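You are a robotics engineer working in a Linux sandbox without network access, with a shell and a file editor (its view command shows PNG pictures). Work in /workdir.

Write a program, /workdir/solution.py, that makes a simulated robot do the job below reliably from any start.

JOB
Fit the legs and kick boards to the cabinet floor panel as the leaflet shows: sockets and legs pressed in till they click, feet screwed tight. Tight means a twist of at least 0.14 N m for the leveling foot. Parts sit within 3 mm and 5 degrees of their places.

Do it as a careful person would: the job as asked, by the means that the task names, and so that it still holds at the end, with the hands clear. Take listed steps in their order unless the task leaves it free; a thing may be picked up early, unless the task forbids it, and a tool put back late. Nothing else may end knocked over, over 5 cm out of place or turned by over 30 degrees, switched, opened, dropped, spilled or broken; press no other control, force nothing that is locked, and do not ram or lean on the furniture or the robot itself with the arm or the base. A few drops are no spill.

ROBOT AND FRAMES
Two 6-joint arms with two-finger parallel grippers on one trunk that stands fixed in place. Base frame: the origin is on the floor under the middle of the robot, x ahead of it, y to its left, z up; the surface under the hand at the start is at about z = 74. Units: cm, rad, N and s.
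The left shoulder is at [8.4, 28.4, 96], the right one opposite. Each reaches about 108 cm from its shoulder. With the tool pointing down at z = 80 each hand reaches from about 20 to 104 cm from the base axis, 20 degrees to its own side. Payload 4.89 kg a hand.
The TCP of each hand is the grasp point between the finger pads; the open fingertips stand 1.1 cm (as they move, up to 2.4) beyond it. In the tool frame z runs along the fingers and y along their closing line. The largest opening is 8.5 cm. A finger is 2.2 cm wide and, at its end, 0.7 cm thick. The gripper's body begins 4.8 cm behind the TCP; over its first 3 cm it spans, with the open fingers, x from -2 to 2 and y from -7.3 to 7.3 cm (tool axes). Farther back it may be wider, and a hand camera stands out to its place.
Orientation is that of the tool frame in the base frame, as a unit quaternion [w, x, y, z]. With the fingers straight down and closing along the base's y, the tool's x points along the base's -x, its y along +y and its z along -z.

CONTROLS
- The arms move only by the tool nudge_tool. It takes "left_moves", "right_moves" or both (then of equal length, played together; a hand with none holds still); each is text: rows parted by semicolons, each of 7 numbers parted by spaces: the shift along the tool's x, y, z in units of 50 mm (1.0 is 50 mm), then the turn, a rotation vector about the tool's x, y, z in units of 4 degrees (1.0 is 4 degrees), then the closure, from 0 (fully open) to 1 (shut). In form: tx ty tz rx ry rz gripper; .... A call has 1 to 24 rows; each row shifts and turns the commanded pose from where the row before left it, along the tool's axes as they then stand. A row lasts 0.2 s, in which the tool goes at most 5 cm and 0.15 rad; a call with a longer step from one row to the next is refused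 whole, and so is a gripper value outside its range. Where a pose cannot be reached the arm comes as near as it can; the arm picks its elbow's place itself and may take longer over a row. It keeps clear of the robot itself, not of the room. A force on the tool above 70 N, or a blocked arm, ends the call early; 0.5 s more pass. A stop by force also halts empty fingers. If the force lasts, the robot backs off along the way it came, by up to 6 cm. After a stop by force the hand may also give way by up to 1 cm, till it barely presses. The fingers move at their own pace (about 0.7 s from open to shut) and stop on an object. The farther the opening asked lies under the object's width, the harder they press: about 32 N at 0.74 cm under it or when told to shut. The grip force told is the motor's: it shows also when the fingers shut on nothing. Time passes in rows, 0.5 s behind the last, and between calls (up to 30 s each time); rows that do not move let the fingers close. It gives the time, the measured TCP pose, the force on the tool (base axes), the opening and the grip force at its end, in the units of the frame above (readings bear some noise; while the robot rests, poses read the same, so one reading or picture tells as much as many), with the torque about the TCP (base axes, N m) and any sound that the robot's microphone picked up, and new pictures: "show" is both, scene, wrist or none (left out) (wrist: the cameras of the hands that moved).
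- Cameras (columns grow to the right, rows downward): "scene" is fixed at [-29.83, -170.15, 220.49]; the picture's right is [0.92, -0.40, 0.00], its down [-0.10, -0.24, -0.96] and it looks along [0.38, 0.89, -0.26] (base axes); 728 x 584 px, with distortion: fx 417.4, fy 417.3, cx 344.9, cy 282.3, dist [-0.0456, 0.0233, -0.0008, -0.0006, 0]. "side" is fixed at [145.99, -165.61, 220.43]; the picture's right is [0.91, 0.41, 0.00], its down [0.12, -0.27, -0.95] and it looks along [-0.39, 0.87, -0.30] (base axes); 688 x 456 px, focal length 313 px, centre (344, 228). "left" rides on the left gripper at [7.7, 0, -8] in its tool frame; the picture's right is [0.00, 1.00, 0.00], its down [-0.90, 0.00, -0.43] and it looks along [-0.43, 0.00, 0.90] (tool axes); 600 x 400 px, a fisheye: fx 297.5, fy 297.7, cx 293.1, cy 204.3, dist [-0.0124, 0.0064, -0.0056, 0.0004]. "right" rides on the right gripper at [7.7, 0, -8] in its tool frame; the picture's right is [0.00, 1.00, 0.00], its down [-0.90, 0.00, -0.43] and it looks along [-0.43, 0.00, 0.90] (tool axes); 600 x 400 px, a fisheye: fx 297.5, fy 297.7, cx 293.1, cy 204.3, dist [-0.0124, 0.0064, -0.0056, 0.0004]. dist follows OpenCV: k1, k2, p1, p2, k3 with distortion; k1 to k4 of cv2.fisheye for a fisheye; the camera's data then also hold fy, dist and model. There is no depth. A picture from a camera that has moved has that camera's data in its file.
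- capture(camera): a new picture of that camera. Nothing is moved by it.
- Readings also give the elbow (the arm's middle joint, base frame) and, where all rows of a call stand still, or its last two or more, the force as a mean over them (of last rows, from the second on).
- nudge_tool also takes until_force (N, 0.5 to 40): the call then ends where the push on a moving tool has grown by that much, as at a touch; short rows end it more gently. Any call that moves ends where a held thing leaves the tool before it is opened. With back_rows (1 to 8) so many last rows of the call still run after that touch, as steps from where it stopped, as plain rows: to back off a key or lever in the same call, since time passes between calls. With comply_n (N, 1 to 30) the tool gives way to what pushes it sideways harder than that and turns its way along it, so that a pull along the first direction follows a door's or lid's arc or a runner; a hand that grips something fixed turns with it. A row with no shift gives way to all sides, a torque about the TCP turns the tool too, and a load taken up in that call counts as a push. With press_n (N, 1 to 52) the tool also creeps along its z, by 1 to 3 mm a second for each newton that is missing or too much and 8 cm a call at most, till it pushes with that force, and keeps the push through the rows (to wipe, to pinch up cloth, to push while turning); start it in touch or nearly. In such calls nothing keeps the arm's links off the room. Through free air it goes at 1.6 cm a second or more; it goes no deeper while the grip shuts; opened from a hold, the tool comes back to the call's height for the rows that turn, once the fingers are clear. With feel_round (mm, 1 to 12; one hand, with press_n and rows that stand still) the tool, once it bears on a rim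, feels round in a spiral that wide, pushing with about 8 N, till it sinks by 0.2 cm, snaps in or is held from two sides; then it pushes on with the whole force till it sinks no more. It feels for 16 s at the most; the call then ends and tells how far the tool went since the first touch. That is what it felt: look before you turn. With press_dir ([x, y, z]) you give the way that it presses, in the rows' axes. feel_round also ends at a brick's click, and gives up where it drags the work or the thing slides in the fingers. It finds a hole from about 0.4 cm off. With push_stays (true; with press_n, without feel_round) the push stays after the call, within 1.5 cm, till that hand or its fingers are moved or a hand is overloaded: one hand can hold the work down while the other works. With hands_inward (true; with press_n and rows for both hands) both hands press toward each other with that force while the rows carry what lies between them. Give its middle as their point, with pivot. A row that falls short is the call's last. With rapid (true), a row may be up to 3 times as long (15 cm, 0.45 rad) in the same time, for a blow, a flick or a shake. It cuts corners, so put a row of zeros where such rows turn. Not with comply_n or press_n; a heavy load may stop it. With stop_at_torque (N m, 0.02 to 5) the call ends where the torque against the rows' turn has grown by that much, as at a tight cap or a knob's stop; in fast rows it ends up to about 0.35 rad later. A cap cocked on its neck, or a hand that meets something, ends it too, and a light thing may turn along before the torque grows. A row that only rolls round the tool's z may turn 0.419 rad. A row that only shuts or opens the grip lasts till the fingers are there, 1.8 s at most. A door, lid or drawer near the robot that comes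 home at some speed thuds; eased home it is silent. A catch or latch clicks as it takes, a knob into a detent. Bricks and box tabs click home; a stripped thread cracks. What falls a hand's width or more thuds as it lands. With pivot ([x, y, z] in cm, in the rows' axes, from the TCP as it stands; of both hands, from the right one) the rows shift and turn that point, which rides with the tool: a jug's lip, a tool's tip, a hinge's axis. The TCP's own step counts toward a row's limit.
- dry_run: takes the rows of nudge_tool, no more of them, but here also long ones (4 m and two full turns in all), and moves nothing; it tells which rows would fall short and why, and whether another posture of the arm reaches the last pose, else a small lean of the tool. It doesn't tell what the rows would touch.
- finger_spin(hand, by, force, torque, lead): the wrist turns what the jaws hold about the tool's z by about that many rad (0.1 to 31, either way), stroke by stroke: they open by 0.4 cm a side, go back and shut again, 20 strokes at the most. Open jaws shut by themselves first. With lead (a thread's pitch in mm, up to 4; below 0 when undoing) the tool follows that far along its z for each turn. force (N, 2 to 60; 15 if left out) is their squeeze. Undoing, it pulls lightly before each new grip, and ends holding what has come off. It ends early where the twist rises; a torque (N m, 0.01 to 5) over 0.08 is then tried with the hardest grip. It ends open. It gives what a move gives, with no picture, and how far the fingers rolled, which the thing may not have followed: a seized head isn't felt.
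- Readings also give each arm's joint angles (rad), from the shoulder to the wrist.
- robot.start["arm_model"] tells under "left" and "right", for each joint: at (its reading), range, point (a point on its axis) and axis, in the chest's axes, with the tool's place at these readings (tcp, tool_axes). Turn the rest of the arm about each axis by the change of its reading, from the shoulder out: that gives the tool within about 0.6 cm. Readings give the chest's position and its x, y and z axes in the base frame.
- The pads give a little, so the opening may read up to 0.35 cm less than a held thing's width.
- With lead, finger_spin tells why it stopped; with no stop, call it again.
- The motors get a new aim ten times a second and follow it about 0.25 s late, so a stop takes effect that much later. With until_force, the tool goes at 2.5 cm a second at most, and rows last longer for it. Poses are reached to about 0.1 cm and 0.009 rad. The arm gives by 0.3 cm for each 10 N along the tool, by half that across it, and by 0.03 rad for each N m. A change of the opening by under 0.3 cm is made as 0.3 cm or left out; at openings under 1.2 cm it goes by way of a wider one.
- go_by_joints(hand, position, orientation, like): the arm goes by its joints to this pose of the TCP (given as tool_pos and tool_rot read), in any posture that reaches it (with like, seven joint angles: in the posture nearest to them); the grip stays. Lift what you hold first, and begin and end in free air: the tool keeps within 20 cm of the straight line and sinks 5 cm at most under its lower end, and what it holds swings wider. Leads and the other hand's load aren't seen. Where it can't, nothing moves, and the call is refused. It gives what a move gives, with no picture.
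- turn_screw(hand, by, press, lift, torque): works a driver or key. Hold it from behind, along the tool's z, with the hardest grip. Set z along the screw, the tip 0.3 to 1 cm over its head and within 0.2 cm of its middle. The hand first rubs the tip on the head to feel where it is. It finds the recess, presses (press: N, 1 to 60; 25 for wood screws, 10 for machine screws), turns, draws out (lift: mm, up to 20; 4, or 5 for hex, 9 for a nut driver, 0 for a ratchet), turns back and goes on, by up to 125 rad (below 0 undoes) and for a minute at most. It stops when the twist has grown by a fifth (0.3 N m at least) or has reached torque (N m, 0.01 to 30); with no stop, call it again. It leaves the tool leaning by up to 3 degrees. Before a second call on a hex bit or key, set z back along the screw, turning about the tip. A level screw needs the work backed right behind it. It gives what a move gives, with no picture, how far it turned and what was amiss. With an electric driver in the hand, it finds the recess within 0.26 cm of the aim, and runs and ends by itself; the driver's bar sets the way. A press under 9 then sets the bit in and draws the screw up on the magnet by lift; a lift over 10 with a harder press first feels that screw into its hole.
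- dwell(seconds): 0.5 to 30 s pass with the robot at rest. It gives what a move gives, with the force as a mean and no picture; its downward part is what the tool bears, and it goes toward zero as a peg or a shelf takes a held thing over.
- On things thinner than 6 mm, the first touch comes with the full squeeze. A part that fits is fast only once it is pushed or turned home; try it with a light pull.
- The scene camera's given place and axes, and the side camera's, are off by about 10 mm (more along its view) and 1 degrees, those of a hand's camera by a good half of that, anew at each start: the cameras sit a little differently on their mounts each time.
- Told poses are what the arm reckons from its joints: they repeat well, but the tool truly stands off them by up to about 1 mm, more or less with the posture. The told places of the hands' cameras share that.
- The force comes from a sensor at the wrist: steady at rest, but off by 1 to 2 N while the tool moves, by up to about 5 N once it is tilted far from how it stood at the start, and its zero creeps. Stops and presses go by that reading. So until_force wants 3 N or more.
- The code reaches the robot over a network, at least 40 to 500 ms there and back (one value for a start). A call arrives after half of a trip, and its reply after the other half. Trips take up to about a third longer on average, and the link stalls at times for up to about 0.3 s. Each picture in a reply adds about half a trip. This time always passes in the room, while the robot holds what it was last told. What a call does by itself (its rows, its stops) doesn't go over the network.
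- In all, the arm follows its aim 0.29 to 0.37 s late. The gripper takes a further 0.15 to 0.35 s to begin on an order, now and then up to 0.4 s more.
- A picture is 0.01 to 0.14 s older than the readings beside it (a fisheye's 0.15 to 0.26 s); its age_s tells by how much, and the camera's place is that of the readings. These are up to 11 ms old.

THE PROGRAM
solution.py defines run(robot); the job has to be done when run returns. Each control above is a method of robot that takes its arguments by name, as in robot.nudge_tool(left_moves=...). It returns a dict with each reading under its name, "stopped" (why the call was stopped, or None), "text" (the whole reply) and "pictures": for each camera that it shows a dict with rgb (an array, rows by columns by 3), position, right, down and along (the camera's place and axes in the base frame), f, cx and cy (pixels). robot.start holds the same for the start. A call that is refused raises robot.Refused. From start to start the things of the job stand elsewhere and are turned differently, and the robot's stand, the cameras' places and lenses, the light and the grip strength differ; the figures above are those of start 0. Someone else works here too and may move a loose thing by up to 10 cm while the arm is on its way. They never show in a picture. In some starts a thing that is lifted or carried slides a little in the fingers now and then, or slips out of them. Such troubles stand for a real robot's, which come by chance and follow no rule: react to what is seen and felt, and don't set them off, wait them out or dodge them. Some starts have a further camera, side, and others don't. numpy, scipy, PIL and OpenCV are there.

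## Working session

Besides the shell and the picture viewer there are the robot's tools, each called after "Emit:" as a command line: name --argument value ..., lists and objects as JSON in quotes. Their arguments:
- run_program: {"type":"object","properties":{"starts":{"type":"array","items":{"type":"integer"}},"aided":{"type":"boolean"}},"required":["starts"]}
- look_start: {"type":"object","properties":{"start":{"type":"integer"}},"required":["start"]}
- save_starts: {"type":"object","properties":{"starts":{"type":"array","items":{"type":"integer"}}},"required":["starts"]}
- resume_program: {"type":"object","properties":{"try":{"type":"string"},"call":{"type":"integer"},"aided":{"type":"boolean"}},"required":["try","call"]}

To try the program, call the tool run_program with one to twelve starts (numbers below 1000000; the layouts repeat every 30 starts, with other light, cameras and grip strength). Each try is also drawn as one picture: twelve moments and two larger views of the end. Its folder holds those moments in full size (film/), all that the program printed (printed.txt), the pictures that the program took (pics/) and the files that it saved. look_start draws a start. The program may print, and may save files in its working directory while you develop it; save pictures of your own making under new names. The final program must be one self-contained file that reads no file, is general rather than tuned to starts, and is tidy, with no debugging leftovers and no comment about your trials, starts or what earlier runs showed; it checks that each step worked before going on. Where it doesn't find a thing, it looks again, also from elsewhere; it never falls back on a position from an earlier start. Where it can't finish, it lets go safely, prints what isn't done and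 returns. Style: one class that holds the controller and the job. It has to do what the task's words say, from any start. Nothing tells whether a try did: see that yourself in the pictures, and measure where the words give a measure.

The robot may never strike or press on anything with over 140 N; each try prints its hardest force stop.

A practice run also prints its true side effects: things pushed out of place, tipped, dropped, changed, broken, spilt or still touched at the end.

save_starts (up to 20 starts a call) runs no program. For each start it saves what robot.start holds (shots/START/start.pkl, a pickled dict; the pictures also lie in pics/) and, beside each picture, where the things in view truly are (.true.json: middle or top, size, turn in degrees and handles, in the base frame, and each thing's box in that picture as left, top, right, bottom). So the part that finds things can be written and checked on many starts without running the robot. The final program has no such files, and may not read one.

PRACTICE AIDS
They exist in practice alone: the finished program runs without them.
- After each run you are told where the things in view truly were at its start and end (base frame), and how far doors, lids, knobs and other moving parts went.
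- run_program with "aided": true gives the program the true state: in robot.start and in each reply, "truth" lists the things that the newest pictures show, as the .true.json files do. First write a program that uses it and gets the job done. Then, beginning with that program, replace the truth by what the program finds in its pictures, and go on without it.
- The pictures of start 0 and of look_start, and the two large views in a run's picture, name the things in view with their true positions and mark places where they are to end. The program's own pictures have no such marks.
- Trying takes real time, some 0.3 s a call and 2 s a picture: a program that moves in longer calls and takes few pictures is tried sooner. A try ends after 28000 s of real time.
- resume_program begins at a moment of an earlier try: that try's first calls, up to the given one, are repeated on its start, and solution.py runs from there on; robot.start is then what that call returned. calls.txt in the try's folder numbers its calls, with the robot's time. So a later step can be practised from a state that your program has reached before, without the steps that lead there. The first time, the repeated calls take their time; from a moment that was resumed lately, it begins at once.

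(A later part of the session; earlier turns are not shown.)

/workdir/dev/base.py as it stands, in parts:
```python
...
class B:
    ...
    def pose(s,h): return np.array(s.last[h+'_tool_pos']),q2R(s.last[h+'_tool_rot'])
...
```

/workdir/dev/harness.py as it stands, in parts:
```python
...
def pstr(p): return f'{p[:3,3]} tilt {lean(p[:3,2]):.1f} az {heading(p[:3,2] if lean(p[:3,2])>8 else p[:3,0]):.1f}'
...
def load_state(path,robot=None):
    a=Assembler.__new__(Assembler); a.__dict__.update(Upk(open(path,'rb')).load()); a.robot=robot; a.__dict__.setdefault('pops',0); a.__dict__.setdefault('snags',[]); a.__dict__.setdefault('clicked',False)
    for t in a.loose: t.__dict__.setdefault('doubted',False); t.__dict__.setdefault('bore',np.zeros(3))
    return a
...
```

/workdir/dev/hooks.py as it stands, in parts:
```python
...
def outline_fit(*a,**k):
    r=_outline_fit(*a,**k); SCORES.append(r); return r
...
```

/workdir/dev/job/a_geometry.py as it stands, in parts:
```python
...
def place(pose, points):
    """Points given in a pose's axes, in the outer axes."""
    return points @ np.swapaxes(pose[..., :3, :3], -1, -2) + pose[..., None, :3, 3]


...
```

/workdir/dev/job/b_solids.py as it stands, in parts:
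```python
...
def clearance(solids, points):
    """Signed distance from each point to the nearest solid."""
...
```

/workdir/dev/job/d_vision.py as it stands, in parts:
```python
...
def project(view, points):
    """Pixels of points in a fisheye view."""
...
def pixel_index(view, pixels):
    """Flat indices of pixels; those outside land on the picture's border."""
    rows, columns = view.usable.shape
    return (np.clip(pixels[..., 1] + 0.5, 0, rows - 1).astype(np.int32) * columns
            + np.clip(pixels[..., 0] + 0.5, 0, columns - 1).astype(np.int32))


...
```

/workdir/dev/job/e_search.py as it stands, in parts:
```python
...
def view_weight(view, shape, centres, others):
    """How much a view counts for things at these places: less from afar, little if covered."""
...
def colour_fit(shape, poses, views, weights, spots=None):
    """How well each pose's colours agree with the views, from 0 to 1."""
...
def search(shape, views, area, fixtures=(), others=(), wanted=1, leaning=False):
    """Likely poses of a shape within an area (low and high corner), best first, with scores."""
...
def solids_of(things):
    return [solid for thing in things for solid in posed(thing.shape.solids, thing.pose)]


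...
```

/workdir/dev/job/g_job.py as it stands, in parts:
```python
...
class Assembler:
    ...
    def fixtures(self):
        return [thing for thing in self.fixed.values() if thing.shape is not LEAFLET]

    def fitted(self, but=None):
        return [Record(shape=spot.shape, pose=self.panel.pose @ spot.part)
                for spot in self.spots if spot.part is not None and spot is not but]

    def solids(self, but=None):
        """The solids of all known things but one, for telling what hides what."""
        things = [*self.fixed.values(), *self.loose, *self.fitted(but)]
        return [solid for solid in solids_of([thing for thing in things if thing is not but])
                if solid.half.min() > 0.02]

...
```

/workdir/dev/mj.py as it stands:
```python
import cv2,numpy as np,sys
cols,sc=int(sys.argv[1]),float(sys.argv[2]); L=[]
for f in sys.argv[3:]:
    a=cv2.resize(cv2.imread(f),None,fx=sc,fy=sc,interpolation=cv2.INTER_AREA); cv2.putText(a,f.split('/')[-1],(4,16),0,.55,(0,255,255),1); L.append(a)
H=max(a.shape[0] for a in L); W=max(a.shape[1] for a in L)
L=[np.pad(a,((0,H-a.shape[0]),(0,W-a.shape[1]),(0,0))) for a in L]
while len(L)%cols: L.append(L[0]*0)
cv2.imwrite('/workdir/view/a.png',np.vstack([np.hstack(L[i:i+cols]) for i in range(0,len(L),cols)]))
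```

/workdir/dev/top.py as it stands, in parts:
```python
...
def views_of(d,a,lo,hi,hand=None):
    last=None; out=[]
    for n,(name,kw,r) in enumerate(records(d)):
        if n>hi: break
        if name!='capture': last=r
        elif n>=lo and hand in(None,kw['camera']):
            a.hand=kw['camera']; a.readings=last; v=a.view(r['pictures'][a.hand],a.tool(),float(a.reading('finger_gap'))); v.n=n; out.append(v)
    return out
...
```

```bash
cd /workdir/dev; cat hooks.py; ls ../runs/031_start186 | head -50; grep -nE 'INJ|TROUBLE|plan |inspect|take|enter False|=====|pop|LOST|held d|missing|drag|found' ../runs/031_start186/log.txt | tail -60
```

```text
# logging subclass
LOG=open('log.txt','w',buffering=1) if os.path.basename(os.getcwd()).count('_start') else sys.stdout
def log(a,*w): print(f'[{a.robot.n:4d} {a.readings["clock"]:6.1f} {time.process_time():5.0f}]',*w,file=LOG)
def overlay(view,items,name,others=()):
    if LOG is sys.stdout: return
    im=cv2.resize((255*(view.shot[0]['rgb']/255.)**.7).astype('uint8'),None,fx=1.5,fy=1.5,interpolation=cv2.INTER_CUBIC)
    for k,(shape,pose) in enumerate(items):
        p=outline(view,shape,pose,others)[0]
        for u in (project(view,p)+.5)*1.5-.5: cv2.circle(im,(int(u[0]*16),int(u[1]*16)),14,[(255,0,0),(0,255,0),(0,255,255),(255,0,255)][k%4],-1,cv2.LINE_AA,4)
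    os.makedirs('ov',exist_ok=True); cv2.imwrite(f'ov/{name}.jpg',im[::-1,::-1,::-1])
_agreement=agreement; _outline_fit=outline_fit; SCORES=[]
def outline_fit(*a,**k):
    r=_outline_fit(*a,**k); SCORES.append(r); return r
def agreement(*a,**k):
    r=_agreement(*a,**k); SCORES[-1]=r; return r
def near_truth(a,shape,pose):
    key={'panel':'panel','front board':'front','side board':'side','connector':'connector','leg':'cabinet leg','socket':'socket','foot':'foot'}.get(shape.name)
    T=[t for t in a.robot.__dict__.get('seen',[]) if key and key in t['name']]
    if not T: return ''
    c=place(pose,np.array([{'front board':[0,2.62,0],'side board':[0,2.62,0],'connector':[.6,.6,0]}.get(shape.name,[0,0,0.])]))[0]
    t=min(T,key=lambda t:np.linalg.norm(c-t['centre'])); return f"| truth d {c-t['centre']} yaw {t['yaw']} tilt {t['tilt']}"
def twist_truth(a):
    T={t['name']:t for t in a.robot.__dict__.get('seen',[])}; c=[t for k,t in T.items() if 'connector' in k]; p=[t for k,t in T.items() if 'panel' in k]
    if not(c and p): return ''
    return f"twist {(c[0]['yaw']-p[0]['yaw']+45)%90-45} at {place(turn(Z,-heading(a.panel.pose[:3,0])),np.subtract(c[0]['centre'],p[0]['centre'])[None])[0]} panel {p[0]['centre']} {p[0]['yaw']}"
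DROPS=eval(open('/workdir/dev/DROPS').read()) if os.path.exists('/workdir/dev/DROPS') and LOG is not sys.stdout else {}; DROPPED=set(); RNG=np.random.default_rng()
class Dev(Assembler):
    verbose=0
    def state(s,tag=''): log(s,tag,s.hand[0],'p',s.tool()[:3,3],'F',s.reading('contact_force'),'T',s.reading('wrist_torque'),'gap',s.reading('finger_gap'),(s.readings['stopped'] or '').replace('the force on the tool changed by as much as was asked','force').replace('the commanded pose now lies on the row','')[8:70])
    def inject(s,poses):
        h=s.held
        if not(h and not h.entered and DROPS) : return
        if not hasattr(h,'fuse'):
            key=(h.shape.name,id(s.next_spot())); n=sum(k[:2]==key for k in DROPPED); fresh=n<DROPS.get(h.shape.name,0) and (h.shape.size<6 or h.width<2); key+=(n,)
            h.fuse=RNG.uniform(2,62 if h.shape is FRONT_BOARD else 45) if fresh and RNG.random()<DROPS.get(h.shape.name,0) else 1e9; h.key=key
        P=[s.aim,*poses]; L=np.cumsum([apart(a,b)[0] for a,b in zip(P,P[1:])])
        if L[-1]<h.fuse: h.fuse-=L[-1]; return
        k=int(np.searchsorted(L,h.fuse)); DROPPED.add(h.key); P=P[:k+4][:24]; P+=[P[-1]]
        st=[difference(np.eye(4),inverse(a)@b) for a,b in zip(P,P[1:])]
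        rows=[' '.join(f'{n:.5f}' for n in (*x[:3]/5,*np.degrees(x[3:])/4,1 if i<k-1 else max(0,1-(h.width+.8)/8.5))) for i,x in enumerate(st)]
        s.readings=s.robot.nudge_tool(**{s.hand+'_moves':';'.join(rows)}); s.readings=s.robot.nudge_tool(**{s.hand+'_moves':'0 0 0 0 0 0 1;0 0 0 0 0 0 1'}); s.aim=s.tool()
        log(s,'INJECTED drop',h.shape.name,s.tool()[:3,3],s.reading('finger_gap'))
        if s.reading('finger_gap')<h.width-.7: s.held=None; s.next_spot().tries=1; raise RuntimeError(f'the {h.shape.name} is not in the fingers')
        h.fuse=1e9; raise RuntimeError('injected drop did not fall')
    def follow(s,poses,settle=2,**stops):
        if not stops: s.inject(poses)
        try: r=super().follow(poses,settle,**stops)
        except RuntimeError: s.state('  LOST'); raise
        if (getattr(s,'verbose',0) or not r) and not getattr(s,'quiet',0): s.state('  row'+(' STOP' if not r else '')+f' err {np.array(apart(s.tool(),poses[-1]))}')
        return r
    def listen(s):
        for l in re.findall('^heard.*',s.readings['text'],re.M): log(s,'  sound',l)
        super().listen()
    def square_up(s,spot):
        log(s,'square',twist_truth(s)); s.verbose=1; super().square_up(spot); s.verbose=0; log(s,'squared',twist_truth(s))
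        if os.environ.get('TOPVIEW'): s.look_at((s.panel.pose@spot.pose)[:3,3]+4*Z,13,180,5,88)
        if os.environ.get('STOP'): raise KeyboardInterrupt
    def look(s): s.lastview=super().look(); return s.lastview
    def find_panel(s): super().find_panel(); log(s,'panel',pstr(s.panel.pose),round(s.panel.score,2),near_truth(s,PANEL,s.panel.pose))
    def calibrate_camera(s):
        r=super().calibrate_camera(); c=s.cameras[s.hand]; d=difference(np.eye(4),c.correction); log(s,'cal',s.hand,len(r),d[:3],np.degrees(d[3:]),c.wood,pstr(s.panel.pose)); return r
    def survey(s,*a,**k):
        super().survey(*a,**k); log(s,'survey',s.hand,' '.join(f'{n}:{t.score:.2f}' for n,t in s.fixed.items()))
        for t in s.loose:
            if (t.shape.name in('socket','foot'))==(s.hand=='left'): log(s,'     ',t.shape.name,pstr(t.pose),round(t.score,2),f'bore {np.linalg.norm(t.bore):.2f}'*(t.shape is LEG))
    def inspect(s,t):
        p=t.pose; r=super().inspect(t); log(s,'inspect',r,t.shape.name,pstr(t.pose),round(t.score,2),f'bore {np.linalg.norm(t.bore):.2f}','moved',np.array(apart(p,t.pose)),near_truth(s,t.shape,t.pose)); overlay(s.lastview,[(t.shape,t.pose)],f'{s.robot.n:04d}_inspect'); return r
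    def drag(s,things): log(s,'drag',things[0].shape.name); s.verbose=1; return super().drag(things)
    def choose(s,spot):
        t=time.process_time(); p=super().choose(spot)
        if p:
            g=inverse(p.thing.pose)@p.pick
            log(s,'plan',p.hand,p.thing.shape.name,pstr(p.thing.pose),f'cost {p.cost:.1f} final {p.final} open {p.opening:.1f} lean {lean(-p.pick[:3,2]):.0f}->{lean(-(p.goal@g)[:3,2]):.0f} cam {place(g,CAMERA[None])[0]} tcp {g[:3,3]} goal {p.goal[:3,3]} ({time.process_time()-t:.1f}s)')
        return p
    def take(s,plan):
        p=plan.thing.pose; n=len(SCORES); s.lastview=None
        try: r=super().take(plan); return r
        finally:
            if s.lastview: log(s,'take',pstr(plan.thing.pose),'moved',np.array(apart(p,plan.thing.pose)),'score',np.array(SCORES[n:]),'gap',s.reading('finger_gap'),s.reading('grasp_force'),'F',s.reading('contact_force'),near_truth(s,plan.thing.shape,plan.thing.pose)); overlay(s.lastview,[(plan.thing.shape,plan.thing.pose)],f'{s.robot.n:04d}_take')
    def sight_held(s,view):
        p=s.held.pose; n=len(SCORES)
        if LOG is not sys.stdout: Pk(open('held.pkl','ab')).dump((s.robot.n,s.held,view.shot,s.cameras[s.hand],s.robot.__dict__.get('seen',[])))
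        try: return super().sight_held(view)
        finally: d=difference(p,s.held.pose); log(s,'  held d',d[:3],np.degrees(d[3:]),'score',np.array(SCORES[n:]),near_truth(s,s.held.shape,s.tool()@s.held.pose))
    def sight_panel(s,views,wide=False):
        p=s.panel.pose; r=super().sight_panel(views,wide); d=difference(p,s.panel.pose); log(s,'  panel d',d[:3],np.degrees(d[3:]),f'score {SCORES[-1]:.2f}',near_truth(s,PANEL,s.panel.pose))
        if views: overlay(views[-1],[(s.assembly(),s.panel.pose)]+([(s.held.shape,s.tool()@s.held.pose)] if s.held else []),f'{s.robot.n:04d}_aim')
        return r
    def sight_part(s,spot,views):
        n=len(SCORES); r=super().sight_part(spot,views); log(s,'  part',spot.shape.name,r,round(max(SCORES[n:]),2),pstr(inverse(spot.pose)@spot.part) if r else ''); return r
    def boards_offset(s,*a): r=super().boards_offset(*a); log(s,'  boards offset',r); return r
    def enter(s,spot,goal):
        s.verbose=0; r=super().enter(spot,goal); log(s,'enter',r,f'{s.height_above(goal)-spot.entry:.2f}','lined',s.lined); return r
    def secure(s,spot,seat): s.seat=seat; r=super().secure(spot,seat); log(s,'secure',r); return r
    def aim_by_sight(s,*a): s.verbose=0; return super().aim_by_sight(*a)
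    def screw_in(s,*a): r=super().screw_in(*a); log(s,'screwed',r); return r
    def tighten(s,spot,axis,zero):
        s.verbose=0; tw=[s.twist(axis)-zero]; f=s.follow
        def g(*a,**k): r=f(*a,**k); tw.append(s.twist(axis)-zero); return r
        s.follow=g
        try: r=super().tighten(spot,axis,zero)
        finally: del s.follow
        log(s,'  tighten',r,np.array(tw)); return r
    def stroke(s,spot,axis,near):
        s.verbose=0; r=super().stroke(spot,axis,near); s.state(f'  stroke {near} sank {r:.2f}'); return r
    def find_parts(s,*a,**k):
        n=len(s.loose); super().find_parts(*a,**k)
        if s.surveyed:
            for t in s.loose[n:]: log(s,'   found',t.shape.name,pstr(t.pose),round(t.score,2))
    def find_missing(s,*a):
        super().find_missing(*a); log(s,'missing',{k.name:s.missing(k) for k in (SOCKET,LEG,FOOT,FRONT_BOARD,SIDE_BOARD,CONNECTOR) if s.missing(k)})
    def push_home(s,*a): r=super().push_home(*a); log(s,'  pushed',r); return r
    def let_go(s):
        if s.held and s.held.entered: log(s,f'  release at {s.height_above(s.seat):.2f}')
        s.verbose=0; super().let_go()
    def save(s,name):
        if LOG is not sys.stdout: Pk(open(f'st_{s.robot.n:04d}_{name}.pkl','wb')).dump({k:v for k,v in s.__dict__.items() if k not in('robot','lastview')})
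    def fit(s,spot):
        log(s,'=====',spot.shape.name,spot.pose[:2,3]); s.verbose=0; s.save(spot.shape.name.replace(' ',''))
        if spot.shape.name==DROPS.get('until'): raise KeyboardInterrupt('far enough')
        super().fit(spot)
    def work(s,n):
        if n>=int(os.environ.get('MAXT',6))+len(DROPPED): raise KeyboardInterrupt('too many troubles')
        try: super().work(n)
        except (RuntimeError,s.robot.Refused) as e: log(s,'TROUBLE',e); s.verbose=0; raise
    def line_up(s,goal):
        v=s.verbose; s.verbose=0; r=super().line_up(goal); s.verbose=v
        d=difference(goal,s.tool()@s.held.pose); s.lined=f'{d[:3]} {np.degrees(d[3:])}'
        return r
    def sink(s,depth,force,step=.1):
        v=s.verbose; s.verbose=0; s.quiet=1; r=super().sink(depth,force,step); s.verbose=v; s.quiet=0
        s.state(f'  sink {depth:.2f} {force} '+('free' if r else 'stop')); return r
def dev_run(robot):
    a=Dev(Proxy(robot))
    if os.environ.get('RESUME'):
        b=load_state(sorted(glob.glob(os.environ['RESUME'].replace('%S',os.getcwd().split('_start')[-1])))[0]); a.__dict__.update({k:v for k,v in b.__dict__.items() if k not in('robot','readings')})
        for sp in a.spots: sp.tries=0
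        exec(os.environ.get('PRE',''))
    try: a.do_job(); log(a,'DONE',[s.done for s in a.spots].count(True))
    except BaseException: log(a,traceback.format_exc()); print(traceback.format_exc()[-600:])
calls.pkl
calls.txt
film
film.png
held.pkl
log.txt
ov
pics
printed.txt
solution.py
st_0041_socket.pkl
st_0058_socket.pkl
st_0077_socket.pkl
st_0097_socket.pkl
st_0116_leg.pkl
st_0133_leg.pkl
st_0160_leg.pkl
st_0187_leg.pkl
st_0223_frontboard.pkl
st_0234_frontboard.pkl
st_0331_frontboard.pkl
st_0440_frontboard.pkl
st_0536_frontboard.pkl
st_0616_frontboard.pkl
st_0710_frontboard.pkl
st_0792_frontboard.pkl
135:[ 267  681.9   152]    found side board [ 77.35 -45.84  79.32] tilt 0.1 az 0.1 0.51
136:[ 300  779.7   182]    found front board [ 59.7  -17.19  75.27] tilt 100.7 az -135.9 0.73
137:[ 300  779.7   182] missing {}
138:[ 300  779.7   182] plan left front board [ 59.7  -17.19  75.27] tilt 100.7 az -135.9 cost 9.3 final False open 6.1 lean 52->50 cam [-8.16 15.64 -0.82] tcp [-8.16  4.56 -0.06] goal [ 77.17 -30.85  79.28] (0.2s)
139:[ 304  801.6   186] inspect True front board [ 59.67 -17.21  75.33] tilt 100.6 az -135.8 0.63 bore 0.00 moved [0.07 0.16] | truth d [ 0.   -0.01  0.06] yaw -48.0 tilt 101
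140:[ 304  801.6   186] plan left front board [ 59.67 -17.21  75.33] tilt 100.6 az -135.8 cost 9.5 final False open 6.1 lean 52->50 cam [-8.16 15.64 -0.82] tcp [-8.16  4.56 -0.06] goal [ 77.17 -30.85  79.28] (0.3s)
141:[ 311  821.4   187]   held d [-0.02 -0.03  0.03] [-0.15  0.57 -0.14] score [0.6 0.6 0.6] | truth d [-0.09  0.02  0.01] yaw -48.0 tilt 101
142:[ 311  821.4   187] take [ 59.61 -17.2   75.32] tilt 100.6 az -135.9 moved [0.06 0.15] score [0.65 0.6  0.6  0.6 ] gap 4.1 24.8 F [-2.   0.   1.2] | truth d [-0.05  0.01  0.05] yaw -48.0 tilt 101
143:[ 316  834.4   187]   held d [-0.03 -0.06 -0.05] [-0.12 -0.36  0.19] score [0.64 0.64 0.65] | truth d [-0.09  0.01  0.07] yaw 30.0 tilt 0
145:[ 320  843.7   187] plan right front board [ 77.17 -30.85  79.28] tilt 0.1 az 30.2 cost 0.3 final True open 3.2 lean 0->0 cam [-8.37  0.   11.39] tcp [-0.67  0.    3.39] goal [65.71 -2.44 79.94] (0.0s)
146:[ 327  860.3   188]   held d [ 0.01  0.01 -0.02] [-0.38 -0.16  0.05] score [0.74 0.74 0.74] | truth d [-0.03 -0.03  0.04] yaw 30.0 tilt 0
147:[ 327  860.3   188] take [ 77.29 -30.91  79.28] tilt 0.5 az 30.0 moved [0.13 0.48] score [0.75 0.74 0.74 0.74] gap 1.21 24.8 F [-0.3  0.1  0.7] | truth d [-0.02 -0.04 -0.  ] yaw 30.0 tilt 0
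148:[ 331  870.4   188] INJECTED drop front board [ 67.03 -12.83  98.52] 0.0
149:[ 331  870.4   188] TROUBLE the front board is not in the fingers
150:[ 331  870.4   188] ===== front board [-12.3    1.33]
155:[ 363  952.4   222]    found front board [ 67.9  -22.31  76.14] tilt 95.8 az -113.7 0.32
156:[ 378 1016.4   243] inspect False front board [ 67.9  -22.31  76.14] tilt 95.8 az -113.7 0.32 bore 0.00 moved [0. 0.] | truth d [ 0.01 -0.06 -0.05] yaw -24.0 tilt 96
157:[ 394 1053.0   255]    found front board [ 67.91 -22.27  76.18] tilt 96.5 az -113.7 0.34
158:[ 408 1111.0   274] inspect False front board [ 67.91 -22.27  76.18] tilt 96.5 az -113.7 0.34 bore 0.00 moved [0. 0.] | truth d [-0.   -0.04 -0.02] yaw -24.0 tilt 96
159:[ 425 1152.1   287]    found front board [ 67.93 -22.14  76.32] tilt 95.9 az -114.0 0.68
160:[ 425 1152.1   287]    found front board [ 66.17 -19.33  79.48] tilt 15.0 az -117.1 0.33
161:[ 425 1152.1   287] missing {}
162:[ 425 1152.1   287] plan right front board [ 67.93 -22.14  76.32] tilt 95.9 az -114.0 cost 9.2 final False open 6.1 lean 46->50 cam [-8.16  5.74 10.98] tcp [-8.16  4.56 -0.06] goal [ 77.17 -30.85  79.28] (0.3s)
163:[ 440 1211.8   307] inspect False front board [ 67.93 -22.14  76.32] tilt 95.9 az -114.0 0.68 bore 0.00 moved [0. 0.] | truth d [0.02 0.11 0.12] yaw -24.0 tilt 96
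164:[ 440 1211.8   307] TROUBLE no front board is found
165:[ 440 1211.8   307] ===== front board [-12.3    1.33]
170:[ 490 1352.8   353]    found front board [ 67.9  -22.29  76.18] tilt 96.6 az -113.7 0.37
171:[ 504 1411.7   372] inspect False front board [ 67.9  -22.29  76.18] tilt 96.6 az -113.7 0.37 bore 0.00 moved [0. 0.] | truth d [-0.01 -0.06 -0.01] yaw -24.0 tilt 96
172:[ 521 1455.7   385]    found front board [ 67.94 -22.24  76.25] tilt 95.8 az -113.8 0.73
173:[ 521 1455.7   385] missing {}
174:[ 521 1455.7   385] plan right front board [ 67.94 -22.24  76.25] tilt 95.8 az -113.8 cost 9.2 final False open 6.1 lean 46->50 cam [-8.16  5.74 10.98] tcp [-8.16  4.56 -0.06] goal [ 77.17 -30.85  79.28] (0.4s)
175:[ 536 1517.8   406] inspect False front board [ 67.94 -22.24  76.25] tilt 95.8 az -113.8 0.73 bore 0.00 moved [0. 0.] | truth d [0.02 0.02 0.06] yaw -24.0 tilt 96
176:[ 536 1517.8   406] TROUBLE no front board is found
177:[ 536 1517.8   406] ===== front board [-12.3    1.33]
182:[ 601 1693.4   464]    found front board [ 67.93 -22.22  76.27] tilt 95.8 az -113.7 0.72
183:[ 601 1693.4   464] missing {}
184:[ 601 1693.4   464] plan right front board [ 67.93 -22.22  76.27] tilt 95.8 az -113.7 cost 9.2 final False open 6.1 lean 46->50 cam [-8.17  5.74 10.98] tcp [-8.17  4.56 -0.06] goal [ 77.17 -30.85  79.28] (0.3s)
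185:[ 616 1752.9   483] inspect False front board [ 67.93 -22.22  76.27] tilt 95.8 az -113.7 0.72 bore 0.00 moved [0. 0.] | truth d [0.02 0.04 0.08] yaw -24.0 tilt 96
186:[ 616 1752.9   483] TROUBLE no front board is found
187:[ 616 1752.9   483] ===== front board [-12.3    1.33]
192:[ 664 1883.7   530]    found front board [ 67.91 -22.28  76.2 ] tilt 96.0 az -113.7 0.35
193:[ 678 1941.9   548] inspect False front board [ 67.91 -22.28  76.2 ] tilt 96.0 az -113.7 0.35 bore 0.00 moved [0. 0.] | truth d [-0.   -0.04  0.01] yaw -24.0 tilt 96
194:[ 695 1983.0   561]    found front board [ 67.93 -22.16  76.31] tilt 95.7 az -114.1 0.68
195:[ 695 1983.0   561]    found front board [ 66.55 -19.09  79.68] tilt 16.0 az -110.2 0.37
196:[ 695 1983.0   561] missing {}
197:[ 695 1983.0   562] plan right front board [ 67.93 -22.16  76.31] tilt 95.7 az -114.1 cost 9.2 final False open 6.1 lean 46->50 cam [-8.17  5.74 10.98] tcp [-8.17  4.56 -0.06] goal [ 77.17 -30.85  79.28] (0.3s)
198:[ 710 2044.5   581] inspect False front board [ 67.93 -22.16  76.31] tilt 95.7 az -114.1 0.68 bore 0.00 moved [0. 0.] | truth d [0.02 0.1  0.12] yaw -24.0 tilt 96
199:[ 710 2044.5   581] TROUBLE no front board is found
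200:[ 710 2044.5   581] ===== front board [-12.3    1.33]
205:[ 777 2224.9   633]    found front board [ 67.93 -22.23  76.25] tilt 95.9 az -113.8 0.73
206:[ 777 2224.9   633] missing {}
207:[ 777 2224.9   633] plan right front board [ 67.93 -22.23  76.25] tilt 95.9 az -113.8 cost 9.2 final False open 6.1 lean 46->50 cam [-8.16  5.74 10.98] tcp [-8.16  4.56 -0.06] goal [ 77.17 -30.85  79.28] (0.3s)
208:[ 792 2286.1   653] inspect False front board [ 67.93 -22.23  76.25] tilt 95.9 az -113.8 0.73 bore 0.00 moved [0. 0.] | truth d [0.02 0.03 0.06] yaw -24.0 tilt 96
209:[ 792 2286.1   653] TROUBLE no front board is found
210:[ 792 2286.1   653] ===== front board [-12.3    1.33]
215:[ 857 2456.1   704]    found front board [ 67.93 -22.2   76.29] tilt 95.8 az -113.7 0.73
216:[ 857 2456.1   704] missing {}
217:[ 857 2456.1   705] plan right front board [ 67.93 -22.2   76.29] tilt 95.8 az -113.7 cost 9.2 final False open 6.1 lean 46->50 cam [-8.16  5.74 10.98] tcp [-8.16  4.56 -0.06] goal [ 77.17 -30.85  79.28] (0.3s)
218:[ 872 2515.2   722] inspect False front board [ 67.93 -22.2   76.29] tilt 95.8 az -113.7 0.73 bore 0.00 moved [0. 0.] | truth d [0.03 0.05 0.1 ] yaw -24.0 tilt 96
219:[ 872 2515.2   722] TROUBLE no front board is found
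```

```bash
cd /workdir/dev; sed -n 150,156p ../runs/031_start186/log.txt; cat > t53.py <<'E'
from top import *
d='../runs/031_start186'; a=load_state(d+'/st_0440_frontboard.pkl'); V=views_of(d,a,426,440); sh=FRONT_BOARD
for t in a.loose: print(t.shape.name,pstr(t.pose),round(t.score,2))
t=search(sh,V,((64,-26),(72,-18)),a.fixtures(),a.solids())[0]; P=place(t.pose,sh.points); print(pstr(t.pose),t.score,P[:,2].min(),clearance(a.solids(),P).min(),P[P[:,2].argmin()])
for o in a.loose+a.fitted():
    room,inside=(clearance(solids_of([o]),place(t.pose,p)) for p in (sh.points[:200],sh.paints[0][1]))
    print(o.shape.name,(room<.05).mean(),inside.min())
from mj import *
E
sed -i '$d' t53.py; python3 t53.py; ls ../runs/031_start186/ov | grep -E '03[5-9]|04[0-4]'
```

```text
[ 331  870.4   188] ===== front board [-12.3    1.33]
[ 337  884.3   192]   panel d [ 0.01 -0.01  0.  ] [ 0.01 -0.03 -0.01] score 0.70 | truth d [-0.07 -0.05  0.04] yaw -89.0 tilt 0
[ 347  905.8   207] survey right panel:0.46 rack:0.46 leaflet:0.58 tray:0.79
[ 347  905.8   207]       connector [ 95.15 -29.58  74.95] tilt 90.0 az 72.0 0.56 
[ 347  905.8   207]       side board [ 77.35 -45.84  79.32] tilt 0.1 az 0.1 0.51 
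[ 363  952.4   222]    found front board [ 67.9  -22.31  76.14] tilt 95.8 az -113.7 0.32
[ 378 1016.4   243] inspect False front board [ 67.9  -22.31  76.14] tilt 95.8 az -113.7 0.32 bore 0.00 moved [0. 0.] | truth d [ 0.01 -0.06 -0.05] yaw -24.0 tilt 96
connector [ 95.15 -29.58  74.95] tilt 90.0 az 72.0 0.56
foot [76.2  35.79 76.53] tilt 0.1 az 68.6 0.71
foot [76.96 27.32 76.53] tilt 0.0 az 34.8 0.7
foot [86.92 28.21 76.53] tilt 0.0 az 38.4 0.7
foot [66.25 34.89 76.52] tilt 0.0 az 81.1 0.61
side board [ 77.35 -45.84  79.32] tilt 0.1 az 0.1 0.51
[ 67.91 -22.28  76.23] tilt 95.8 az -113.6 0.31107169165183374 75.21655883159707 0.01862672987424452 [ 78.23 -31.14  75.22]
connector 0.0 17.259733202465586
foot 0.0 54.41071889772712
foot 0.0 46.68811370238274
foot 0.0 51.540415339307295
foot 0.0 51.286327368357
side board 0.0 14.092357838930203
socket 0.0 6.497255441288961
socket 0.0 23.594392990183334
socket 0.0 13.618751462254462
socket 0.0 30.853022627149628
leg 0.0 7.616857166452414
leg 0.0 24.714238198815625
leg 0.0 14.738676699250721
leg 0.0 31.97299452459336
0041_inspect.jpg
0378_inspect.jpg
0408_inspect.jpg
0440_inspect.jpg
0446_aim.jpg
```

```bash
cd /workdir/dev; cat >> t53.py <<'E'
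o=a.solids()
for v in V:
    w=[view_weight(v,sh,t.pose[None,:3,3],o)]
    fits=[]
    for k in range(len(sh.paints)):
        s2=Record(**vars(sh)); s2.paints=[sh.paints[k]]; fits.append(colour_fit(s2,t.pose[None],[v],w)[0])
    print(v.n,round(outline_fit(sh,t.pose,[v],o),2),np.array(fits),[v.tone[pixel_index(v,project(v,place(t.pose,p[1])))].round(2).tolist()[:4] for p in sh.paints])
print(sh.paints)
E
python3 t53.py | tail -40; cat job/c_parts.py; python3 mj.py 2 0.7 ../runs/031_start186/ov/0378_inspect.jpg ../runs/031_start186/ov/0440_inspect.jpg
```

```text
connector [ 95.15 -29.58  74.95] tilt 90.0 az 72.0 0.56
foot [76.2  35.79 76.53] tilt 0.1 az 68.6 0.71
foot [76.96 27.32 76.53] tilt 0.0 az 34.8 0.7
foot [86.92 28.21 76.53] tilt 0.0 az 38.4 0.7
foot [66.25 34.89 76.52] tilt 0.0 az 81.1 0.61
side board [ 77.35 -45.84  79.32] tilt 0.1 az 0.1 0.51
[ 67.91 -22.28  76.23] tilt 95.8 az -113.6 0.31107169165183374 75.21655883159707 0.01862672987424452 [ 78.23 -31.14  75.22]
connector 0.0 17.259733202465586
foot 0.0 54.41071889772712
foot 0.0 46.68811370238274
foot 0.0 51.540415339307295
foot 0.0 51.286327368357
side board 0.0 14.092357838930203
socket 0.0 6.497255441288961
socket 0.0 23.594392990183334
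socket 0.0 13.618751462254462
socket 0.0 30.853022627149628
leg 0.0 7.616857166452414
leg 0.0 24.714238198815625
leg 0.0 14.738676699250721
leg 0.0 31.97299452459336
428 0.6 [0.23] [[[-0.18000000715255737, -0.05999999865889549, -0.07999999821186066], [-0.17000000178813934, -0.05999999865889549, -0.09000000357627869], [-0.0, 0.0, 0.009999999776482582], [0.0, -0.0, 0.10000000149011612]]]
430 0.55 [0.13] [[[0.0, -0.0, 0.05000000074505806], [0.0, -0.0, 0.03999999910593033], [0.0, -0.0, 0.03999999910593033], [0.0, -0.0, 0.10000000149011612]]]
432 0.5 [0.31] [[[-0.25, -0.07999999821186066, -0.11999999731779099], [-0.25999999046325684, -0.07999999821186066, -0.12999999523162842], [0.0, -0.0, -0.029999999329447746], [0.0, -0.0, 0.05999999865889549]]]
434 0.53 [0.02] [[[-0.0, -0.0, 0.10000000149011612], [0.0, -0.0, 0.10000000149011612], [-0.0, -0.019999999552965164, -0.07000000029802322], [0.0, -0.0, 0.09000000357627869]]]
437 0.57 [0.25] [[[-0.0, 0.0, 0.10000000149011612], [-0.8899999856948853, 0.10000000149011612, -0.17000000178813934], [-0.15000000596046448, -0.07000000029802322, -0.07999999821186066], [-0.15000000596046448, -0.07999999821186066, -0.07000000029802322]]]
440 0.52 [0.28] [[[-0.0, -0.07000000029802322, -0.11999999731779099], [0.0, -0.0, -0.009999999776482582], [-0.019999999552965164, -0.05999999865889549, -0.11999999731779099], [-0.0, 0.0, -0.019999999552965164]]]
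[([((-1.9, -0.35, -0.55), (0.3, -0.09, 0.3)), ((-1.9, -0.1, -0.55), (-0.7, 0.0, -0.05))], array([[  0.,   0.,   0.],
       [  0.,   0.,   3.],
       [-10.,   0.,   0.],
       [-10.,   0.,   3.],
       [ 10.,   0.,   0.],
       [ 10.,   0.,   3.]]))]


# ---------------------------------------------------------------------------------- parts

# The table's height, and how far ahead its near edge lies at the most.
TABLE, TABLE_EDGE = 74.0, 59.0

# Ranges of log colour relative to the panel's wood: green, red less green, blue less green.
WOOD = [((-0.9, -0.04, -0.35), (0.4, 0.22, 0.08))]
BLUE = [((-1.3, -1.2, 0.5), (0.0, -0.35, 1.3))]
GREEN = [((-1.9, -0.35, -0.55), (0.3, -0.09, 0.3)), ((-1.9, -0.1, -0.55), (-0.7, 0.0, -0.05))]
BLACK = [((-5.0, -0.3, -0.2), (-1.75, 0.3, 0.6))]
GREY = [((-1.5, -0.16, 0.05), (0.1, 0.06, 0.42))]
METAL = [((-1.9, -0.15, -0.25), (0.5, 0.2, 0.45))]
PAPER = [((-0.4, -0.14, 0.1), (0.5, 0.02, 0.42))]

CELLS = np.array(list(product(range(-5, 6), repeat=3)), float)


def make_shape(name, solids, paint, spots, rests, step=0.3, marks=(), steady=2, **more):
    """A solid model with its edges, its colour at some inner spots, and the ways it can rest.

    A rest is a turn, with which it lies on its lowest point, or a pose above the ground.
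    It may be put down in the first few rests, the steady ones. In its leanings it needs a prop.
    """
    def grounded(rest):
        return rest if rest[2, 3] else moved(rest, -place(rest, shape.points)[:, 2].min() * Z)

    shape = Record(name=name, solids=solids, paints=[(paint, np.array(spots, float)), *marks], steady=steady, **more)
    shape.points, shape.along, shape.normal = edge_samples(solids, step)
    shape.size = np.linalg.norm(shape.points, axis=1).max()
    shape.radii = np.linalg.norm(np.cross(shape.points[:, None], np.eye(3)), axis=2).max(0)
    shape.body = shape.points[np.hypot(*shape.points.T[:2]) > 1]
    shape.upturned = shift(0, 0, shape.body[:, 2].min() + shape.body[:, 2].max()) @ DOWN
    shape.round = all(solid.round for solid in solids)
    shape.twins = turn(Z, np.arange(0, 360, 15.0) if shape.round else np.zeros(1))
    shape.rests = [grounded(rest) for rest in rests]
    shape.leanings = [grounded(turn(Y, tilt) @ turn(Z, roll)) for tilt in np.arange(15.0, 180, 19)
                      for roll in np.arange(0.0, 360, 360 if shape.round else 90)]
    shell = np.flatnonzero(np.abs(np.linalg.norm(CELLS, axis=1) - 5) < 0.9)
    shape.sights = np.zeros((len(CELLS), 64), int)
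    for cell, seen in zip(shell, in_sight(shape, 30 * unit(CELLS[shell]))):
        apparent = np.cross(shape.points[seen], unit(CELLS[cell]))
        shape.sights[cell] = np.resize(np.flatnonzero(seen)[thinned(apparent, 0.5)], 64)
    return shape


def tipped(*degrees):
    return [turn(Y, float(angle)) for angle in degrees]


def board_shape(name, length, ring_places, ring_heights, tipping):
    solids = [box((-length / 2, length / 2), (-0.6, 0.6), (-4.08, 4.08))]
    for x in ring_places:
        solids += [rod(2.05, ring_heights, 1.66, (x, 3.8)), box((x - 1.1, x + 1.1), (0.6, 2), ring_heights)]
    rings = np.array([(x, 3.8, ring_heights[0]) for x in ring_places])
    return make_shape(name, solids, GREEN, [(x, 0, z) for x in (0, -10, 10) for z in (0, 3)],
                      [turn(X, angle) for angle in (0.0, tipping, 45.0, 90.0)], rings=rings)


HOLES = np.array([(-8.5, -9.5, 0.9), (-8.5, 9.5, 0.9), (8.5, -9.5, 0.9), (8.5, 9.5, 0.9)])
PANEL = make_shape(
    "panel", [box((-14, 14), (-15, 15), (-0.9, 0.9)), box((-9.67, -7.33), (-4.97, 4.97), (0.9, 0.92))]
    + [rod(0.7, (0.9, 0.92), at=hole[:2]) for hole in HOLES],
    WOOD, [(x, y, 0.9) for x in (0, -12, 12) for y in (-6, 13, -13)], tipped(0), 0.25,
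    marks=[(BLUE, np.array([(-8.5, y, 0.9) for y in (-3.8, 0, 3.8)]))])
TRAY = make_shape("tray", [box((-14.5, 14.5), (-12.5, 12.5), (-1.2, 1.2))], WOOD,
                  [(x, y, 1.2) for x in (5, -5, 13.5, -13.5) for y in (4.2, -4.2)], tipped(0), 0.3)
RACK = make_shape(
    "rack", [box((-15.5, 15.5), (-13, 13), (-0.6, 0.6))]
    + [box((x - 1.2, x + 1.2), (y - 0.4, y + 0.4), (0.6, 3.1))
       for x in (-3.5, 3.5) for y in (-1.1, -3.3, -9.9, -12.1)],
    WOOD, [(x, y, 0.6) for x in (0, -14, 14) for y in (3, 11.5, -7)], tipped(0), 0.3)
LEAFLET = make_shape("leaflet", [box((-12, 30), (-21, 21), (-0.2, 0))], PAPER,
                     [(x, y, 0) for x in (0, -10.5, 8) for y in (5, -19, 19)], tipped(-62), 0.3)
LEAFLET.solids.append(box((-12, 30), (-21, 21), (-7, -0.2)))  # its stand
SOCKET = make_shape(
    "socket", [rod(2.7, (-0.7, -0.4)), rod(2.05, (-0.4, 1.78), 1.65), rod(0.62, (-1.9, -0.7))],
    BLACK, [(0, 0, 0.3), (1.3, 0, 0.3), (-1.3, 0, 0.3), (0, 1.3, 0.3), (0, -1.3, 0.3)],
    [*tipped(31, 106, 180), shift(0, 0, 0.7)], 0.25)
LEG = make_shape("leg", [rod(1.58, (-4.22, 2)), rod(1.58, (2, 4.22), 0.9)],
                 GREY, [(0, 0, 0), (0, 0, 2), (0, 0, -2.5)], tipped(0, 90, 180))
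FOOT = make_shape(
    "foot", [rod(2.41, (0.4, 1.65)), rod(2.25, (1.65, 1.85)), rod(0.75, (-1.9, 0.4))],
    BLACK, [(0, 0, 1), (1.5, 0, 1), (-1.5, 0, 1), (0, 1.5, 1), (0, -1.5, 1)],
    [*tipped(54, 90, 0, 140, 180), shift(0, 0, 0.1)], 0.25)
FRONT_BOARD = board_shape("front board", 26.85, (-8.165, 10.835), (-1.15, -0.23), -30.0)
SIDE_BOARD = board_shape("side board", 24.85, (-9.86, 7.14), (0.76, 1.65), -43.0)
CONNECTOR = make_shape(
    "connector", [box((-0.95, 0.95), (-0.95, 0.95), (-4.08, 4.08))]
    + [box(*sides[::order], (-4.08, 4.08)) for order in (1, -1)
       for sides in (((0.95, 2.15), (0.66, 0.95)), ((0.95, 2.15), (-0.95, -0.66)))],
    METAL, [(0, 0, 0), (0, 0, 2.8), (0, 0, -2.8)],
    tipped(0) + [turn(Y, tilt) @ turn(Z, roll) for tilt, roll in
                 [(90.0, 0.0), (90.0, 180.0), (90.0, -45.0), *product([52.0], [0.0, 90.0, 180.0, 270.0])]],
    steady=4)
CONNECTOR.twins = turn(unit(X + Y), np.array([0.0, 180.0]))
```

View /workdir/view/a.png

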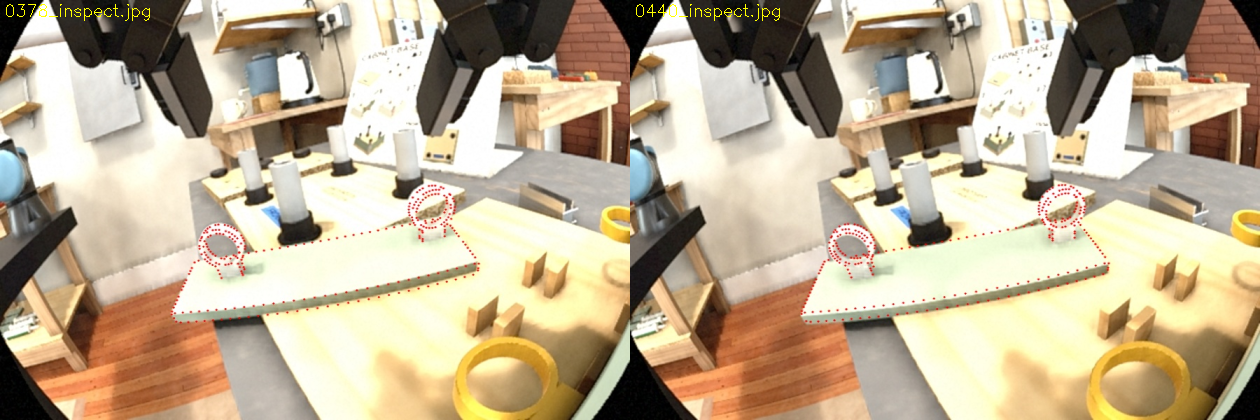

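```bash
cd /workdir/dev; cat job/d_vision.py
```

```text
# ------------------------------------------------------------------------------- pictures

BINS = 8
LEVEL, CANNY = 40, 22


def project(view, points):
    """Pixels of points in a fisheye view."""
    q = ((points - view.camera[:3, 3]) @ view.camera[:3, :3]).astype(np.float32)
    radius = np.sqrt(q[..., 0] ** 2 + q[..., 1] ** 2) + 1e-6
    angle = np.minimum(np.arctan2(radius, q[..., 2]), 1.5)
    square, k = angle * angle, view.lens
    scale = angle * (1 + square * (k[0] + square * (k[1] + square * (k[2] + square * k[3])))) / radius
    return q[..., :2] * scale[..., None] * view.focal + view.centre


def pixel_index(view, pixels):
    """Flat indices of pixels; those outside land on the picture's border."""
    rows, columns = view.usable.shape
    return (np.clip(pixels[..., 1] + 0.5, 0, rows - 1).astype(np.int32) * columns
            + np.clip(pixels[..., 0] + 0.5, 0, columns - 1).astype(np.int32))


def make_view(picture, tool, gap, correction, wood):
    """A hand camera's picture with its usable area and the distances to edges, by direction."""
    axes = np.column_stack([picture[name] for name in ("right", "down", "along")])
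    told = frame(picture["position"], Rotation.from_matrix(axes).as_matrix())
    view = Record(shot=(picture, tool, gap), told=told, camera=told @ correction,
                  lens=np.float32(picture["dist"]), focal=np.float32([picture["f"], picture["fy"]]),
                  centre=np.float32([picture["cx"], picture["cy"]]),
                  image=cv2.GaussianBlur(np.float32(picture["rgb"]), (0, 0), 0.7))
    rows, columns = view.image.shape[:2]
    usable = np.zeros((rows, columns), np.uint8)
    cv2.circle(usable, (int(picture["cx"]), int(picture["cy"])), int(1.06 * picture["f"]), 1, -1)
    balls = hand_balls(gap)
    centres = place(tool, balls[:, :3])
    ranges = np.linalg.norm(centres - view.camera[:3, 3], axis=1)
    for pixel, radius, distance in zip(project(view, centres), balls[:, 3], ranges):
        if radius < 1.5 < distance / 3:
            cv2.circle(usable, tuple(map(int, pixel)), int((radius + 0.2) * picture["f"] / distance), 0, -1)
    usable[:3], usable[-3:], usable[:, :3], usable[:, -3:] = 0, 0, 0, 0
    view.usable = usable > 0
    tone = np.log((view.image + 4) / np.float32(wood + 4)).reshape(-1, 3)
    view.tone = np.c_[tone[:, 1], tone[:, 0] - tone[:, 1], tone[:, 2] - tone[:, 1]]
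    view.level = cv2.GaussianBlur(view.image.max(2), (0, 0), 3) + LEVEL
    smooth = cv2.GaussianBlur(view.image, (0, 0), 0.8)
    dx, dy = (cv2.Sobel(smooth, -1, *order) / view.level[..., None] * 125 for order in ((1, 0), (0, 1)))
    strongest = (dx * dx + dy * dy).argmax(2)[..., None]
    dx, dy = (np.take_along_axis(d, strongest, 2)[..., 0] for d in (dx, dy))
    edges = cv2.Canny(dx.astype(np.int16), dy.astype(np.int16), CANNY, 2 * CANNY, L2gradient=True) > 0
    direction = np.arctan2(dx, -dy) / np.pi * BINS
    view.edges = np.stack([
        cv2.distanceTransform(np.uint8(~(edges & (np.abs((direction - i + BINS / 2) % BINS - BINS / 2) < 0.9))),
                              cv2.DIST_L2, 3) for i in range(BINS)]).reshape(BINS, -1)
    return view


def edge_distance(view, points, along):
    """Pixels from each model point to the nearest edge that runs the same way; and if it shows."""
    pixels = project(view, points)
    step = project(view, points + 0.1 * along) - pixels
    direction = np.rint(np.arctan2(step[..., 1], step[..., 0]) * (BINS / np.pi)).astype(np.int32) % BINS
    index = pixel_index(view, pixels)
    return view.edges[direction, index], view.usable.flat[index]


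def outline(view, shape, pose, others=()):
    """Edge samples of a posed shape that a view shows, their directions, and the share in view."""
    eye = view.camera[:3, 3]
    seen = in_sight(shape, place(inverse(pose), eye[None]))[0]
    points, along = place(pose, shape.points[seen]), shape.along[seen] @ pose[:3, :3].T
    pixels = project(view, points)
    apart_enough = thinned(pixels, max(3, 110 / np.linalg.norm(pose[:3, 3] - eye)))
    points, along, pixels = points[apart_enough], along[apart_enough], pixels[apart_enough]
    keep = view.usable.flat[pixel_index(view, pixels)] & (np.abs((unit(points - eye) * along).sum(-1)) < 0.97)
    keep[keep] = ~hidden(others, points[keep], eye, shrink=0.1)
    return points[keep], along[keep], keep.mean() if keep.any() else 0


def match_edges(view, points, along, reach):
    """For each model point, the edge found across it within reach: pixel, normal and weight."""
    pixels = project(view, points)
    tangent = unit(project(view, points + 0.1 * along) - pixels)
    normal = tangent[:, ::-1] * np.float32([-1, 1])
    offsets = np.arange(-2 * reach - 2, 2 * reach + 2.1, 0.5, dtype=np.float32)
    lines = pixels[:, None] + offsets[:, None] * normal[:, None]
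    profile = sum(cv2.remap(view.image, np.float32(lines + side * tangent[:, None]), None, cv2.INTER_LINEAR)
                  for side in (-1.2, 0, 1.2)) / 3
    slope = np.linalg.norm(profile[:, 4:] - profile[:, :-4], axis=2)
    slope /= view.level.flat[pixel_index(view, pixels)][:, None]
    before, here, after = slope[:, :-2], slope[:, 1:-1], slope[:, 2:]
    offsets = offsets[3:-3]
    merit = (here >= before) * (here > after) * np.minimum(here, 0.5) * np.exp(-0.5 * (offsets / reach) ** 2)
    best = np.arange(len(points)), merit.argmax(1)
    between_samples = 0.25 * (before - after)[best] / ((before + after - 2 * here)[best] - 1e-6)
    found = pixels + (offsets[best[1]] + np.clip(between_samples, -0.25, 0.25))[:, None] * normal
    weight = np.clip((here[best] - 0.05) / 0.15, 0, 1) * (merit[best] > 0)
    return found, normal, weight * view.usable.flat[pixel_index(view, found)]


def refine(shape, pose, views, spread, others=(), reaches=(4, 3, 2, 1.5, 1.2, 1.2), axes=np.eye(3)):
    """Least-squares fit of a pose to the edges in views.

    spread gives how far the pose may be off along and about the three axes (cm, degrees).
    """
    start, basis = pose, np.kron(np.eye(2), axes)
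    prior = basis @ np.diag(np.r_[spread[:3], np.radians(spread[3:])] ** -2.0) @ basis.T
    for reach in reaches:
        system, target = prior.copy(), prior @ difference(pose, start)
        for view in views:
            points, along, _ = outline(view, shape, pose, others)
            if len(points) < 6:
                continue
            found, normal, weight = match_edges(view, points, along, reach)
            pixels = project(view, points)
            miss = ((found - pixels) * normal).sum(1)
            slopes = np.stack([((project(view, points + 0.02 * axis) - pixels) * normal).sum(1) / 0.02
                               for axis in np.eye(3)], 1)
            jacobian = np.c_[slopes, np.cross(points - pose[:3, 3], slopes)]
            weight = weight / (1 + (miss / (0.6 * reach)) ** 2) ** 2 * min(1, 60 / len(points))
            system += jacobian.T * weight @ jacobian
            target += jacobian.T @ (weight * miss)
        pose = varied(pose, np.linalg.solve(system, target))
    return pose


def hunt(shape, pose, views, spread, others=(), axes=np.eye(3)):
    """Like refine, but first tries many poses within the spread, in case the thing has shifted."""
    outlines = [(view, *outline(view, shape, pose, others)[:2]) for view in views]
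    outlines = [(view, place(inverse(pose), points[:120]), along[:120] @ pose[:3, :3])
                for view, points, along in outlines if len(points) > 5]

    def rate(poses, slack):
        scores = np.zeros(len(poses))
        for view, points, along in outlines:
            miss, usable = edge_distance(view, place(poses, points), along @ poses[:, :3, :3].swapaxes(1, 2))
            scores += (usable / (1 + (miss / slack) ** 2)).sum(1)
        return scores

    random, poses = np.random.default_rng(0), pose[None]
    for scale, slack in ((1, 4), (0.35, 2.5), (0.12, 1.5)):
        changes = random.normal(size=(len(poses), 600 // len(poses), 6)) * scale
        changes = changes * np.r_[spread[:3], np.radians(spread[3:])] @ np.kron(np.eye(2), axes).T
        tried = varied(poses[:, None], changes).reshape(-1, 4, 4)
        poses = tried[np.argsort(-rate(tried, slack))[:10]]
    near = refine(shape, pose, views, spread, others, axes=axes)
    far = refine(shape, poses[0], views, spread, others, (2, 1.5, 1.2, 1.2), axes)
    scores = rate(np.array([near, far]), 1.5)
    return far if scores[1] > 1.08 * scores[0] else near


def find_hole(view, point):
    """The pixel of the dark round hole near a point of the panel's top, or None."""
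    cell, half = 0.04, 3.0
    across = np.arange(-half, half, cell)
    grid = point + np.stack([*np.meshgrid(across, across), np.zeros((len(across),) * 2)], -1)
    patch = cv2.remap(view.image[..., 0], np.float32(project(view, grid)), None, cv2.INTER_LINEAR)
    _, _, stats, centres = cv2.connectedComponentsWithStats(np.uint8(patch < 0.55 * np.median(patch)))
    holes = [centre for (_, _, width, height, area), centre in zip(stats[1:], centres[1:])
             if 0.8 < area * cell ** 2 < 2.5 and abs(width - height) < 8 and area > 0.7 * width * height]
    if len(holes) != 1 or np.linalg.norm(view.camera[:3, 3] - point) > 48:
        return None
    pixel = project(view, point + [*(holes[0] * cell - half), 0])
    return pixel if view.usable.flat[pixel_index(view, pixel)] else None


def calibrate(views, panel):
    """A camera's offset on its mount and the panel's pose, from the holes; None if they are too few."""
    sightings = [(view, number, find_hole(view, point))
                 for view in views for number, point in enumerate(place(panel, HOLES))]
    sightings = [sighting for sighting in sightings if sighting[2] is not None]
    if len(sightings) < 8:
        return None

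    def poses(change):
        level = frame(panel[:3, 3] + change[6:9]) @ turn(Z, heading(panel[:3, 0]) + np.degrees(change[9]))
        return varied(np.eye(4), change[:6]), level

    def misses(change):
        correction, pose = poses(change)
        holes = place(pose, HOLES)
        pixels = [project(Record(**{**vars(view), "camera": view.told @ correction}), holes[number]) - pixel
                  for view, number, pixel in sightings]
        return np.r_[np.concatenate(pixels), (pose[2, 3] - PANEL.rests[0][2, 3] - TABLE) / 0.1]

    def slopes(change):
        return np.stack([misses(change + step) - misses(change - step) for step in np.eye(10) / 2000], 1) * 1000

    fit = least_squares(misses, np.zeros(10), slopes, loss="soft_l1", f_scale=0.5)
    return poses(fit.x) if np.percentile(np.abs(fit.fun), 85) < 0.5 else None


def colours(views, points):
    """The colours of the points, in all views that show them."""
    indices = [pixel_index(view, project(view, points)) for view in views]
    return np.concatenate([view.image.reshape(-1, 3)[index[view.usable.flat[index]]]
                           for view, index in zip(views, indices)])


def likely_wood(view, middle):
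    """The usual colour of the yellower things that lie round a place on the table."""
    found = colours([view], place(middle, np.mgrid[-14:14, -22:22, 0:1].reshape(3, -1).T))
    yellow = found @ (1, 1, -2)
    return np.median(found[yellow >= np.percentile(yellow, 35)], 0)
```

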